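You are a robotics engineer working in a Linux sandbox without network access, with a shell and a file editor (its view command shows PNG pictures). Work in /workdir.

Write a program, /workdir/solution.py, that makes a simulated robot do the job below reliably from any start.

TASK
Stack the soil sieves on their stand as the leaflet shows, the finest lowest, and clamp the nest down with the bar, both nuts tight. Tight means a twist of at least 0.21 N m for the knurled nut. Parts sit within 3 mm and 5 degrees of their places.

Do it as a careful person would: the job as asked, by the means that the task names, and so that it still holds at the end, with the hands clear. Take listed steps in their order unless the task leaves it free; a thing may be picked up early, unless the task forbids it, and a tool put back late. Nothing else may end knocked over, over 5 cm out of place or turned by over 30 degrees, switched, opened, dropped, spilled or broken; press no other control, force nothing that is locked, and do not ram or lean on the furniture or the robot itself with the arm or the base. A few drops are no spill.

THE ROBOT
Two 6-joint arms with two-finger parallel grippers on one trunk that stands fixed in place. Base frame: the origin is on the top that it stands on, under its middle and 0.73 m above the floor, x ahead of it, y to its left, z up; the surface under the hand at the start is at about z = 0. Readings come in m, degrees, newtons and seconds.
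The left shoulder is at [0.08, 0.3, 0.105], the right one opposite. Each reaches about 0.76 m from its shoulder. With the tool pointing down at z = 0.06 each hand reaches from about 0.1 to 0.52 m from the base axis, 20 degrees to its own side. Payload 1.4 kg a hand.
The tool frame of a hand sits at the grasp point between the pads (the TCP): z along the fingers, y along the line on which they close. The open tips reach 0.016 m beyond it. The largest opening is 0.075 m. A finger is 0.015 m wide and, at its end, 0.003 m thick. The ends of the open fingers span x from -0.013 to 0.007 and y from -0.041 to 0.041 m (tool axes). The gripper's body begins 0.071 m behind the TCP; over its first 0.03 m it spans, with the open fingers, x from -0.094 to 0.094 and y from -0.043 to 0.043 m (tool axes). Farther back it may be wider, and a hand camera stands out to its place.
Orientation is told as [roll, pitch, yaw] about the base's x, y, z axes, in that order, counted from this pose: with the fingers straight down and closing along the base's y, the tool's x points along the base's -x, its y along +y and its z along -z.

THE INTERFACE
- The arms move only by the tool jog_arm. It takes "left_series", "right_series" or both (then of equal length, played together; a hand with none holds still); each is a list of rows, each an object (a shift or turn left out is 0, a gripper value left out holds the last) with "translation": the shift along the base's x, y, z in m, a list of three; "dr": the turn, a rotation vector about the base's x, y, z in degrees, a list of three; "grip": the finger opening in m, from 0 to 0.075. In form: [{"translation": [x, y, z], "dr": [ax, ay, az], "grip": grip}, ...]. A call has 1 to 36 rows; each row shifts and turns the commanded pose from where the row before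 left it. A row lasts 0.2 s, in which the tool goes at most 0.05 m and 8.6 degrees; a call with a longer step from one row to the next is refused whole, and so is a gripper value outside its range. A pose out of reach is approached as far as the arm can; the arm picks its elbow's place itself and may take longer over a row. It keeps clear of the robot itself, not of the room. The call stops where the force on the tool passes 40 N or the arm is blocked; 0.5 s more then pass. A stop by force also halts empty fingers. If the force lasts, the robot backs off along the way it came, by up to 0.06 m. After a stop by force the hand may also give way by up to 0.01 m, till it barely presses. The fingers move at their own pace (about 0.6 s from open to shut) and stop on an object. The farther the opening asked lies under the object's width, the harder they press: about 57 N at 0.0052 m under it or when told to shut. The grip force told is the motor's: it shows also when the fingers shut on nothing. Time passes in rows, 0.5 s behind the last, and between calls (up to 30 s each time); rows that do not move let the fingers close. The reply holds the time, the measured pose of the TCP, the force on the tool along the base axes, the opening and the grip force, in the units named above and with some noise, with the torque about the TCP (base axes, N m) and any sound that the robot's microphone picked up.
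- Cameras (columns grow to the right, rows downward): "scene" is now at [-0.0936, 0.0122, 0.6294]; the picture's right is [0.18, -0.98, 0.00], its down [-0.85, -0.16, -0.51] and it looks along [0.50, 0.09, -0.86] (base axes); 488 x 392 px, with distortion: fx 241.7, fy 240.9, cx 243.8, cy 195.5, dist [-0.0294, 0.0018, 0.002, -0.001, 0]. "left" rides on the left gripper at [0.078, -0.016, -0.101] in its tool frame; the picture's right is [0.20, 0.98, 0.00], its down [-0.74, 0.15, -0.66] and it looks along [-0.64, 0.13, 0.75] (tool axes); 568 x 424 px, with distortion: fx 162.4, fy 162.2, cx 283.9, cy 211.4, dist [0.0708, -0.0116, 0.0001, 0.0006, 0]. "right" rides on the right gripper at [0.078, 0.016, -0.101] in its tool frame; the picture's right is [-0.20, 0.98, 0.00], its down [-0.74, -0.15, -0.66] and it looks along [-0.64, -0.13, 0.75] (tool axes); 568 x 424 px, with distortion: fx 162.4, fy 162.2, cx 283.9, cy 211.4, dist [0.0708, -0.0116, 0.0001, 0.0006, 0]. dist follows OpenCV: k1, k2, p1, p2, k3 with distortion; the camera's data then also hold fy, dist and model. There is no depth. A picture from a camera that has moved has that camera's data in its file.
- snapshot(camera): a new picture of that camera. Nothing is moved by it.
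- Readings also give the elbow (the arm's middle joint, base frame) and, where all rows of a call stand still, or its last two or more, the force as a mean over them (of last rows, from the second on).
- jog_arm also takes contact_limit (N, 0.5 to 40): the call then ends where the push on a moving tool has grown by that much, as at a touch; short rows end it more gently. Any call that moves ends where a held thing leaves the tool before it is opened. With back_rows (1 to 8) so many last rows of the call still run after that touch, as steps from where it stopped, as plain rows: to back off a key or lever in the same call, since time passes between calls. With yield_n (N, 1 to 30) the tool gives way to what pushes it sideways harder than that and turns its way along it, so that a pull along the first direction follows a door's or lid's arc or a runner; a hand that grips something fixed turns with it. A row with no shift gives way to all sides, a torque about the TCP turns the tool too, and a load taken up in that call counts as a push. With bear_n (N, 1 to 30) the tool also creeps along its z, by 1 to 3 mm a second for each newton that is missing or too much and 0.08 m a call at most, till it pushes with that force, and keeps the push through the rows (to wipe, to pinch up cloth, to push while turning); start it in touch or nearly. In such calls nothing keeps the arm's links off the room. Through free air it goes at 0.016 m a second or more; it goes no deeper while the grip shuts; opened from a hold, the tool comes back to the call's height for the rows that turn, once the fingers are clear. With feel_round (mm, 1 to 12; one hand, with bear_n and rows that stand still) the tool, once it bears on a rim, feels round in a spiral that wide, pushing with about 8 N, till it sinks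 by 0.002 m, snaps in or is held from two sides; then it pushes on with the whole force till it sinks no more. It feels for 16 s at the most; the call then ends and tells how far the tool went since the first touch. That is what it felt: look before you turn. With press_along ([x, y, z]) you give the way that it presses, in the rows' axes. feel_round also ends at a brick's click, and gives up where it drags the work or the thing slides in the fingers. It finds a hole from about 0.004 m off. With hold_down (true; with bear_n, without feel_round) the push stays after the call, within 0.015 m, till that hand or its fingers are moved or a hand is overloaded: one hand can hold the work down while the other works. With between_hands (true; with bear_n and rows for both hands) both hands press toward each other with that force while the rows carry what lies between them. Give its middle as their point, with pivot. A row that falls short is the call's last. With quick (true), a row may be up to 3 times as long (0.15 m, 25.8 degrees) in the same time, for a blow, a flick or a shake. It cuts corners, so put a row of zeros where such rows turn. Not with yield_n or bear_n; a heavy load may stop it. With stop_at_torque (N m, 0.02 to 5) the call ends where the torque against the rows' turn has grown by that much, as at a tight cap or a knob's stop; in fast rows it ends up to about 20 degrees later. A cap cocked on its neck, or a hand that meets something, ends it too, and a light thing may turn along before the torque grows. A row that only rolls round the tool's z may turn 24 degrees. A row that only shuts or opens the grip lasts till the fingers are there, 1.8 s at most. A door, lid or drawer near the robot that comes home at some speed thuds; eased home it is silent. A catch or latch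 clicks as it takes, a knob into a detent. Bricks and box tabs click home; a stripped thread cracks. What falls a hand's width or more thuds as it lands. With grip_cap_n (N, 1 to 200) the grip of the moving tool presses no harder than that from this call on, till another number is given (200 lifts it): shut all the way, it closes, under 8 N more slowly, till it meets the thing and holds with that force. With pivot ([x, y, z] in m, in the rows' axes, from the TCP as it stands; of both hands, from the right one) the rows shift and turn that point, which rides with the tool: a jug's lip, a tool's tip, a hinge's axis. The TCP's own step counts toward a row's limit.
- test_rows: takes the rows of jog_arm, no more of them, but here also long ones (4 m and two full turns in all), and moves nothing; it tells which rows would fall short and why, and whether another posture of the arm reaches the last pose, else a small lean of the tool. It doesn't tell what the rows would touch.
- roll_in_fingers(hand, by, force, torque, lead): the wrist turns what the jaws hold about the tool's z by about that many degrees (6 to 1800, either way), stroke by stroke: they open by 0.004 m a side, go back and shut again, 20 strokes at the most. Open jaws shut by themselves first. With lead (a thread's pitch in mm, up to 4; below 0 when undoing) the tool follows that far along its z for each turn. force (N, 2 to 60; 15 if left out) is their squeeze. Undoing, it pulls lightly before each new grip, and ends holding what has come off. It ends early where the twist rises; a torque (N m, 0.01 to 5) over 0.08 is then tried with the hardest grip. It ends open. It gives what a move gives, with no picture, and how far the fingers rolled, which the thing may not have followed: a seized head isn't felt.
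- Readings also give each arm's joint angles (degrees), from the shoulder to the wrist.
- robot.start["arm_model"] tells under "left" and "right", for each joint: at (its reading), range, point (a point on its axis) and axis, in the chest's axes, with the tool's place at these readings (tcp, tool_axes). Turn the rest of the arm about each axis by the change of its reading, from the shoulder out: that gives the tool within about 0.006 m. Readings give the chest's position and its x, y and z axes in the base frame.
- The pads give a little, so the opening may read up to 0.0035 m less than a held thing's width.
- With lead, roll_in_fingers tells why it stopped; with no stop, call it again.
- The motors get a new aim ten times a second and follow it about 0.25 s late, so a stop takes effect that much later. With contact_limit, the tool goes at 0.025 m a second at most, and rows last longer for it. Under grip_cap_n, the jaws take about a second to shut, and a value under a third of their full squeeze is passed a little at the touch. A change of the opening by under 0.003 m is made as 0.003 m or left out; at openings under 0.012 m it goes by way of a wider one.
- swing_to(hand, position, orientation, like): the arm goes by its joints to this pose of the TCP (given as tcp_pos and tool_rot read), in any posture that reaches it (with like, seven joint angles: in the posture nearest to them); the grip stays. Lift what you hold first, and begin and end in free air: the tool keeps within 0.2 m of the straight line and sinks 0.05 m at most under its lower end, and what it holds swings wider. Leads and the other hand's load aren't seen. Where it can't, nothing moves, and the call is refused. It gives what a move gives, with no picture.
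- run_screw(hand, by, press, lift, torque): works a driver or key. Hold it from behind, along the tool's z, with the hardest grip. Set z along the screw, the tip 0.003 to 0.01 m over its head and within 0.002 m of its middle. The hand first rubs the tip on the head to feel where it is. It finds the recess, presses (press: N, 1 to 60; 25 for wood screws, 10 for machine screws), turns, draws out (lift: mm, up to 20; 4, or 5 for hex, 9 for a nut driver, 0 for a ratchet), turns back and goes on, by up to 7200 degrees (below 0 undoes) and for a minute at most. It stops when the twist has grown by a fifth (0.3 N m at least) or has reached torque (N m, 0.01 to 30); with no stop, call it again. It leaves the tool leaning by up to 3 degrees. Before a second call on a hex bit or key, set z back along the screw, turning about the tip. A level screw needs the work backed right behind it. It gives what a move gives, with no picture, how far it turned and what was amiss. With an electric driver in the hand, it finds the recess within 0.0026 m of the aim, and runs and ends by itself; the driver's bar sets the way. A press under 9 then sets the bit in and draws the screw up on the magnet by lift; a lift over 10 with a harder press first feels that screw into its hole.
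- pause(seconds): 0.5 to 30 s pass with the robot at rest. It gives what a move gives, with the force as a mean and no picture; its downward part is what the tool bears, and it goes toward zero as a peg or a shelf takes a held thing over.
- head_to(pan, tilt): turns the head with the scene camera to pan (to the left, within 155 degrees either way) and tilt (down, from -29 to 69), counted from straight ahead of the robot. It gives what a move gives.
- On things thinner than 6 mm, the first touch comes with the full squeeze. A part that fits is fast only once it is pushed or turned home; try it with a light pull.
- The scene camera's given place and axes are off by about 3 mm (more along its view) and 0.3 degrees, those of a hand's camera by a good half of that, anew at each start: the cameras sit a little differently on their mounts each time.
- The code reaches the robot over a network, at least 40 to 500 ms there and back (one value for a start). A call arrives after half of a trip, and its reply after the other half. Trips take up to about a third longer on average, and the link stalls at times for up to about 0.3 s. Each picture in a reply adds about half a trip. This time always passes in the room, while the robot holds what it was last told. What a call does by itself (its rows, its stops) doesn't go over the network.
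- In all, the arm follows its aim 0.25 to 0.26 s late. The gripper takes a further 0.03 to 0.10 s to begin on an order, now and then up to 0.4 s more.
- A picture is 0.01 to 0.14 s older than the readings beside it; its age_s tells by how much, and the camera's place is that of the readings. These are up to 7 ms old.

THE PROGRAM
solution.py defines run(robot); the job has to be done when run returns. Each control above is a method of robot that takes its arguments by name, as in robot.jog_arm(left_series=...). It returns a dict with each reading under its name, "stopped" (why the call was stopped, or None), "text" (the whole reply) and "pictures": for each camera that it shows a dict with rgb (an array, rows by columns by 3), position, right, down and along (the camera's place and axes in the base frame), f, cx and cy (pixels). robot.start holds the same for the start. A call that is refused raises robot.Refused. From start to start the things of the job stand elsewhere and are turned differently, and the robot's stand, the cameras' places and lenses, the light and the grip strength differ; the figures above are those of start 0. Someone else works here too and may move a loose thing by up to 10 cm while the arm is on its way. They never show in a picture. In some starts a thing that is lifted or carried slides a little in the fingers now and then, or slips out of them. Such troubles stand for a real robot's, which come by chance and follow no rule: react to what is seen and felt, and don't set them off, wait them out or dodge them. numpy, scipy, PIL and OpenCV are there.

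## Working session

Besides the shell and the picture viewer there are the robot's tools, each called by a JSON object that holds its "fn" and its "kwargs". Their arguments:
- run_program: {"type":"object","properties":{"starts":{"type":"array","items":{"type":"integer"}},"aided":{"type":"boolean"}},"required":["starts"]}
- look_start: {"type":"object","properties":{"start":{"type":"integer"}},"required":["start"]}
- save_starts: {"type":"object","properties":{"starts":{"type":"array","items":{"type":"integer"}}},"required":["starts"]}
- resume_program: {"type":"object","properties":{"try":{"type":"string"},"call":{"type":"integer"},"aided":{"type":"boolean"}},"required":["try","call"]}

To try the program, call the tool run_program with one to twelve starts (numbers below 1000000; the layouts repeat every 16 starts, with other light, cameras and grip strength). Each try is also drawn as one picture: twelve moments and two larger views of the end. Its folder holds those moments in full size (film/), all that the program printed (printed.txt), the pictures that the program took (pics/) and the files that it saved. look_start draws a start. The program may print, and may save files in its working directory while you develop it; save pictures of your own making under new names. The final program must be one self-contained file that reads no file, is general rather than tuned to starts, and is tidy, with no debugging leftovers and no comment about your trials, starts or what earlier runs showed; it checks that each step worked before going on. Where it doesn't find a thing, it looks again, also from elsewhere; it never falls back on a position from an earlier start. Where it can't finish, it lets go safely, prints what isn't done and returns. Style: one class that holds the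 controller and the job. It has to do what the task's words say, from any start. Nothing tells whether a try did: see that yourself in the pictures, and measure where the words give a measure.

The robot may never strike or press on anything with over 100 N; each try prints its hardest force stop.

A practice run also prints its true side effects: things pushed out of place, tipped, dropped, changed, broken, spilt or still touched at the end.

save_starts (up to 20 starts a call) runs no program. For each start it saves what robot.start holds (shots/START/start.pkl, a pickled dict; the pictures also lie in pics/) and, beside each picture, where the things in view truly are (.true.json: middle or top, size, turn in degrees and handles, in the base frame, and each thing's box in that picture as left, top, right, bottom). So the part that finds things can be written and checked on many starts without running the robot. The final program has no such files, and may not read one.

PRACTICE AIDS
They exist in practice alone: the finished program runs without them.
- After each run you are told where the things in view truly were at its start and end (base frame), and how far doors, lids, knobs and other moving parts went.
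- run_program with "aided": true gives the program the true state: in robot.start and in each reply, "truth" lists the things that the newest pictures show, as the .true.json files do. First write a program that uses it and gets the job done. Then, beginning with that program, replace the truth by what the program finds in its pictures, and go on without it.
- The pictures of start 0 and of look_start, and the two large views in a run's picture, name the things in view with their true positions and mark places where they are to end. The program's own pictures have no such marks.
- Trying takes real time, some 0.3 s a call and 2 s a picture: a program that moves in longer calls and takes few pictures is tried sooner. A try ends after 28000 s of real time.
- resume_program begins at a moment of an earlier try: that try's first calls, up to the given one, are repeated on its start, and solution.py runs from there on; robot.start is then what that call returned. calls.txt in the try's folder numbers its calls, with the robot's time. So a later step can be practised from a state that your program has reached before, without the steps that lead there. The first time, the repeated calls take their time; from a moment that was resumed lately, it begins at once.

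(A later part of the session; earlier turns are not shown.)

```bash
cd /workdir; cat src/d_job.py; cat dev/tail.py; cat dev/mk.sh; cat dev/s1.py; cat dev/lib.py
```

```text
    # --------------------------------------------------------------------------------------- the job

    def survey(self):
        """Finds the things, and learns each arm's errors from a few looks at the stand."""
        for hand in SIDE:
            self.park(hand)
        self.turn_head(0)
        view = self.look('scene')
        for thing in self.things.values():
            self.seek(view, thing, 2)
        for thing in self.things.values():
            if not thing.known and thing.name != 'packet':
                self.find(thing)
        for hand in SIDE:
            visited = []
            for span in (.36, .3, .26, .24, .24):
                view = self.look_at(hand, self.pose(self.stand)[:3, 3] + (0, 0, .05), span, visited)
                if view:
                    visited.append(view.q)
                    if self.sight(view, self.stand):
                        self.review(view, .4, [self.stand])
            self.park(hand)

    def seat(self, part):
        """The true pose that a part is to take on the stand."""
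        below = [other for other in self.nest() if other is not part]
        x, y = self.state[max(below, key=lambda other: other.height).slots[:2]] if below else (0, 0)
        if part.name == 'bar':
            x, y = 0, 0
        if part.name.startswith('nut'):
            x, y = part.rod * ROD_OFFSET, 0
        return self.pose(self.stand) @ shift(x, y, part.handling.seat)

    def stance(self, hand, part, place, grip, rise, touching, loaded):
        """The merit of the best way to turn a grip round a part at a place, and the tool's pose for that."""
        tools = place @ turn(Z, np.array([0, 180]) if part.name == 'bar' else np.arange(0, 360, 6)) @ grip
        low, high = backward(hand, tools), backward(hand, shift(z=rise) @ tools)
        free = np.minimum(self.leeway(hand, low), self.leeway(hand, high))
        if free.max() < 1:
            return -1, None
        tools, low, high, free = (values[free >= 1] for values in (tools, low, high, free))
        room = np.minimum(self.clearance(hand, low, part.handling.opening, (), touching),
                          self.clearance(hand, high, part.handling.opening, (part, inv(grip)), touching))
        merit = np.where(room > .002, np.minimum(free, 10) / 10 + np.minimum(room, .02) / .02, -1) - abs(low[:, 4:]).sum(1) / 1000
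        return merit.max(), tools[merit.argmax()]

    def stance_to_take(self, hand, part, grip):
        return self.stance(hand, part, self.pose(part), grip, .04, [part, *self.nest() * part.mounted], False)

    def stance_to_fit(self, hand, part, grip):
        return self.stance(hand, part, self.seat(part), grip, part.handling.depth + .01, [self.stand, *self.nest()], True)

    def grips(self, part):
        """The tool's poses in a part's frame that hold it."""
        return [shift(-.005, aside, part.handling.height) @ pointing(0, tilt)
                for tilt in range(20, 50, 4) for aside in {part.handling.aside, -part.handling.aside}]

    def choose(self, part):
        """The hand and the grip that serve best both to take a part and to fit it."""
        plans = [(min(self.stance_to_take(hand, part, grip)[0], self.stance_to_fit(hand, part, grip)[0]) - abs(lean(grip) - 152) / 200, hand, grip)
                 for hand in SIDE for grip in self.grips(part)]
        return max(plans, key=lambda plan: plan[0])

    def take(self, hand, part, grip):
        """Picks a part up and makes sure that it hangs in the fingers."""
        self.park(*SIDE.keys() - {hand})
        grasp = inv(self.pose(part)) @ self.stance_to_take(hand, part, grip)[1]
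        self.travel(hand, backward(hand, shift(z=.04) @ self.pose(part) @ grasp), part.handling.opening)
        for rise in (.04, .027, 0):
            if rise:
                self.reach(hand, shift(z=rise) @ self.pose(part) @ grasp, .002)
            elif self.touch(hand, self.pose(part) @ grasp, 6) and gap(self.tool(hand), self.pose(part) @ grasp)[2] > .004:
                self.reach(hand, shift(z=.03) @ self.pose(part) @ grasp, .004)
                raise RuntimeError(f'the fingers met something over the {part.name}')
            view = self.look(hand)
            if not self.sight(view, part):
                self.reach(hand, shift(z=.04) @ self.pose(part) @ grasp, .004)
                if not self.seek(view, part, .14):
                    self.find(part)
                raise RuntimeError(f'the {part.name} was not where it had been')
            if rise == .04:
                self.review(view, .25, [part])
        self.reach(hand, self.pose(part) @ grasp, .0015)
        self.loads[hand] = Rec(thing=part, pose=inv(self.tool(hand) @ self.mount(hand)) @ self.pose(part))
        self.grip(hand, 0)
        part.known = False
        self.play(hand, self.line(hand, shift(z=.03) @ self.tool(hand)))
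        if not self.watch(self.look(hand)):
            raise RuntimeError(f'the {part.name} is not in the fingers')

    def observe(self, hand):
        """Looks at the held part and at the stand with what is on it."""
        view, part = self.look(hand), self.loads[hand].thing
        if not self.watch(view):
            raise RuntimeError(f'the {part.name} has left the fingers')
        if not self.sight(view, self.stand):
            raise RuntimeError('the stand is not as it was')
        if self.nest():
            self.sight(view, max(self.nest(), key=lambda other: other.height))

    def fit_part(self, hand):
        part = self.loads[hand].thing
        merit, tool = self.stance_to_fit(hand, part, inv(self.hold(hand)))
        yaw = turn(Z, heading(inv(self.seat(part)) @ tool @ self.hold(hand)))

        def goal(rise):
            return shift(z=rise) @ self.seat(part) @ yaw @ inv(self.hold(hand))

        def miss():
            return gap(self.tool(hand) @ self.hold(hand), self.seat(part) @ yaw)

        depth = part.handling.depth
        self.travel(hand, backward(hand, goal(depth + .01)))
        self.observe(hand)
        for rise, within in ((.006, .001), (.002, .0004)):
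            for _ in range(4):
                self.reach(hand, goal(depth + rise), within)
                self.observe(hand)
                print('   miss', miss() * ([1e3] * 3 + [57.3] * 3))
                if norm(miss()[:2]) < within:
                    break
        met = self.touch(hand, goal(-.003))
        self.observe(hand)
        print('   down', met, miss() * ([1e3] * 3 + [57.3] * 3))
        there = inv(self.pose(self.stand)) @ self.tool(hand) @ self.hold(hand)
        self.grip(hand, part.handling.opening)
        self.loads[hand] = None
        self.assume(part, (*there[:2, 3], 0), .001, part.handling.seat, True)
        self.reach(hand, shift(z=.027) @ self.tool(hand), .004)
        view = self.look(hand)
        self.sight(view, self.stand)
        self.sight(view, part)


# ================= development wrapper
import sys,pickle,time,traceback
np.set_printoptions(precision=4,suppress=True,linewidth=170)
class Proxy:
    def __init__(s,r): s.r=r;s.start=r.start;s.Refused=r.Refused;s.log=[('start',{},r.start)];s.truth={};s.n=0;s.note(r.start)
    def note(s,o):
        for t in o.get('truth',[]): s.truth.setdefault(t['name'],[]).append(t)
    def __getattr__(s,name):
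        def f(**k):
            s.n+=1;o=getattr(s.r,name)(**k);s.log.append((name,k,o));s.note(o)
            if name!='snapshot':
                h='left' if 'left_series' in k or k.get('hand')=='left' else 'right'
                ex=[(a,b) for a,b in o.items() if 'reach' in a or 'sound' in a or 'feel' in a]
                print('  #%d %s %s %d t%.1f'%(s.n,name[:4],h[0],len(k.get(h+'_series',[])),o['time_s']),o[h+'_tcp_pos'],'F',o[h+'_force'],'T',o[h+'_torque'],'w',o[h+'_gripper_width'],o[h+'_finger_force'],o['stopped'] or '',ex or '',{a:b for a,b in k.items() if 'series' not in a} or '')
            return o
        return f
FITS=[]
_fit=fit
def fit(view,faces,guess,cov,others=()):
    f=_fit(view,faces,guess,cov,others);e=f and outline(view,faces,f.pose,others)
    FITS.append(dict(n=view.n,f=f and vars(f),guess=guess,px=e and e.pixels,cov=cov));return f
class Dev(SieveJob):
    def look(s,c):
        v=super().look(c);v.n=s.robot.n;s.robot.log[-1][2]['hidden']=np.packbits(v.hidden);s.robot.log[-1][2]['last']=s.now;return v
    def tell(s,tag,v,name,r):
        F=FITS[-1];F['name']=tag+' '+name;f=F['f'];F['eye']=s.eye(v)
        print('  @%d %s %s %s %s'%(v.n,v.camera[0],tag,name,r),f and 'sc %.2f ev %d su %.1f d %s'%(f['score'],f['evidence'],f['surprise'],(gap(f['pose'],F['guess'])*([1e3]*3+[57.3]*3)).round(1)),end=' ')
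    def sight(s,v,t):
        r=super().sight(v,t)
        if r is not None: s.tell('sight',v,t.name,r);print(s.state[t.slots])
        return r
    def watch(s,v):
        r=super().watch(v);s.tell('watch',v,s.loads[v.camera].thing.name,r);H=s.hold(v.camera);print((H[:3,3]*1e3).round(1),'lean %.1f'%lean(s.tool(v.camera)@H));return r
    def route(s,h,g,o):
        t=time.time();p=super().route(h,g,o);print('  route',h,len(p),'%.1fs'%(time.time()-t),'room %.3f'%min(s.clearance(h,np.linspace(a,b,30)).min() for a,b in zip(p,p[1:])));return p
    def choose(s,t):
        t0=time.time();r=super().choose(t);print('CHOOSE',t.name,'%.2f'%r[0],r[1],'tilt %.0f'%(180-lean(r[2])),r[2][:3,3],'%.1fs'%(time.time()-t0));return r
    def mark(s,tag):
        d={k:v for k,v in vars(s).items() if k!='robot'};pickle.dump(d,open('ck_%d.pkl'%s.robot.n,'wb'));print('== MARK',tag,s.robot.n,'real %.0f'%(time.time()-T0),[(v[-1]['centre'],v[-1]['tilt']) for k,v in s.robot.truth.items() if tag in k or 'stand' in k])
    def load(s,path):
        vars(s).update(pickle.load(open(path,'rb')));s.robot.n=int(path.split('_')[-1][:-4])
        for t in s.things.values(): t.kind=KINDS[t.name.split()[0]];t.handling=HANDLING.get(t.name.split()[0])
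    def report(s):
        sd=np.sqrt(np.diag(s.covariance))
        for h in SIDE: x=s.state[SLOTS[h]];print(h,x[:6].round(1),x[12:18].round(1),(x[18:21]*1e3).round(1),'sd',sd[SLOTS[h]][:6].round(1),(sd[SLOTS[h]][18:21]*1e3).round(1))
        for t in s.things.values(): print(t.name,t.known,s.pose(t)[:3,3],'%.1f'%heading(s.pose(t)),sd[t.slots])
def run(robot):
    global T0
    T0=time.time();out=sys.stdout;sys.stdout=open('out.txt','w');p=Proxy(robot)
    try:
        j=Dev.__new__(Dev);j.robot=p
        try: script(j,p)
        except Exception: print(traceback.format_exc());print(traceback.format_exc()[-600:],file=out)
        j.report()
    finally:
        pickle.dump(dict(log=p.log,fits=FITS,n0=p.n-len(p.log)+1),open('log.pkl','wb'));sys.stdout.close();sys.stdout=out;print('real %.0f s, %d calls'%(time.time()-T0,p.n))
#!/bin/bash
# usage: mk.sh  (final)  |  mk.sh script.py (development build)
cd /workdir
if [ -n "$1" ]; then cat src/[a-d]_*.py dev/tail.py $1 > solution.py; else cat src/[a-e]_*.py > solution.py; fi
python3 -m py_compile solution.py && wc -l solution.py
def script(j,p):
    j.__init__(p);j.survey();j.mark('survey')
    for n in ('pan',*SIEVES,'lid'):
        t=j.things[n];m,h,g=j.choose(t);j.take(h,t,g);j.mark('took');j.fit_part(h);j.mark(n)
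import glob,pickle,json,sys,time
exec(compile(''.join(open(f).read() for f in sorted(glob.glob('/workdir/src/[a-d]_*.py'))),'/workdir/solution.py','exec'))
np.set_printoptions(precision=4,suppress=True,linewidth=170)
NAME={'blue sieve':'blue','green sieve':'green','yellow sieve':'yellow','red sieve':'red','clamp bar':'bar','knurled nut':'nut','sieve leaflet':'leaflet','sieve lid':'lid','sieve pan':'pan','sieve stand':'stand','soil bag packet':'packet'}
def truth(s):
    T={}
    for k in (s%16,s%16+16):
      for c in ['scene','left','right']:
        for t in json.load(open(f'/workdir/shots/{k}/pics/000_{c}.true.json'))['things']: T[(NAME[t['name']],tuple(np.round(t['centre'],2)))]=t
    out=[]
    for (n,_),t in T.items():
        x,y,_=t['centre'];yaw=t['yaw']
        if n in('leaflet','packet'): yaw+=90
        W=shift(x,y)@turn(Z,yaw)
        if n=='leaflet': W=W@shift(x=-.092)
        out.append((n,W))
    return out
def start(s): return pickle.load(open(f'/workdir/shots/{s}/start.pkl','rb'))
def loadlog(pat): return pickle.load(open(glob.glob(f'/workdir/runs/{pat}/log.pkl')[0],'rb'))
def tcp_of(o,h): return frame(o[h+'_tcp_pos'],Rotation.from_euler('xyz',o[h+'_tool_rot'],degrees=True))@DOWN
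def oldview(L,i):
    h,p=list(L[i][2]['pictures'].items())[0];v=view_of(p);v.name=h;v.rgb=p['rgb'];o=L[i][2]['last']
    if h!='scene':
        T=inv(v.pose)@tcp_of(o,h);w=o[h+'_gripper_width']
        for s in(-1,1):
            for part in(FINGER_SECTIONS[:3],FINGER_SECTIONS[2:]): hide(v,carry(T,[(x,s*(w/2+y),z) for z,t,a,b in part for x in(a,b) for y in(0,t)]))
        hide(v,carry(T,list(product((.01,-.097),(-.045,.045),(-.064,-.09)))));hide(v,carry(T,list(product((-.015,-.05),(-.03,.03),(-.09,-.17)))))
    return v
def armcov(T0,mm=6,deg=3.5):
    A=np.eye(6);a=T0[:3,3]-[0,-.008,.126];A[:3,3:]=-np.cross(np.eye(3),a);return A@spread(mm/1e3,deg)@A.T
def sheet(ims,cols=4,name='sheet.png'):
    H=max(i.shape[0] for i in ims);W=max(i.shape[1] for i in ims)
    ims=[np.pad(i,((0,H-i.shape[0]),(0,W-i.shape[1]),(0,0))) for i in ims]
    while len(ims)%cols: ims.append(ims[0]*0)
    cv2.imwrite('/workdir/dev/'+name,np.vstack([np.hstack(ims[i:i+cols]) for i in range(0,len(ims),cols)])[:,:,::-1])
def crop(rgb,uv,O=400,dots=True,flip=True,pad=20):
    c=(uv.min(0)+uv.max(0))/2;S=(uv.max(0)-uv.min(0)).max()+pad;k=O/S*(-1 if flip else 1)
    im=cv2.warpAffine(rgb,np.array([[k,0,O/2-k*c[0]],[0,k,O/2-k*c[1]]]),(O,O),flags=cv2.INTER_CUBIC)
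    if dots:
        for a in uv: cv2.circle(im,tuple(np.round(O/2+k*(a-c)).astype(int).tolist()),1,(255,0,255),-1)
    return im
def runlog(n,s='*'):
    D=pickle.load(open(glob.glob('/workdir/runs/%03d_start%s/log.pkl'%(n,s))[0],'rb'));return Rec(**D)
def runview(D,n):
    o=D.log[n-D.n0][2];c,p=list(o['pictures'].items())[0];v=view_of(p);v.camera=c;v.rgb=p['rgb'];v.o=o
    v.hidden=np.unpackbits(o['hidden'])[:v.hidden.size].reshape(v.hidden.shape);return v
```

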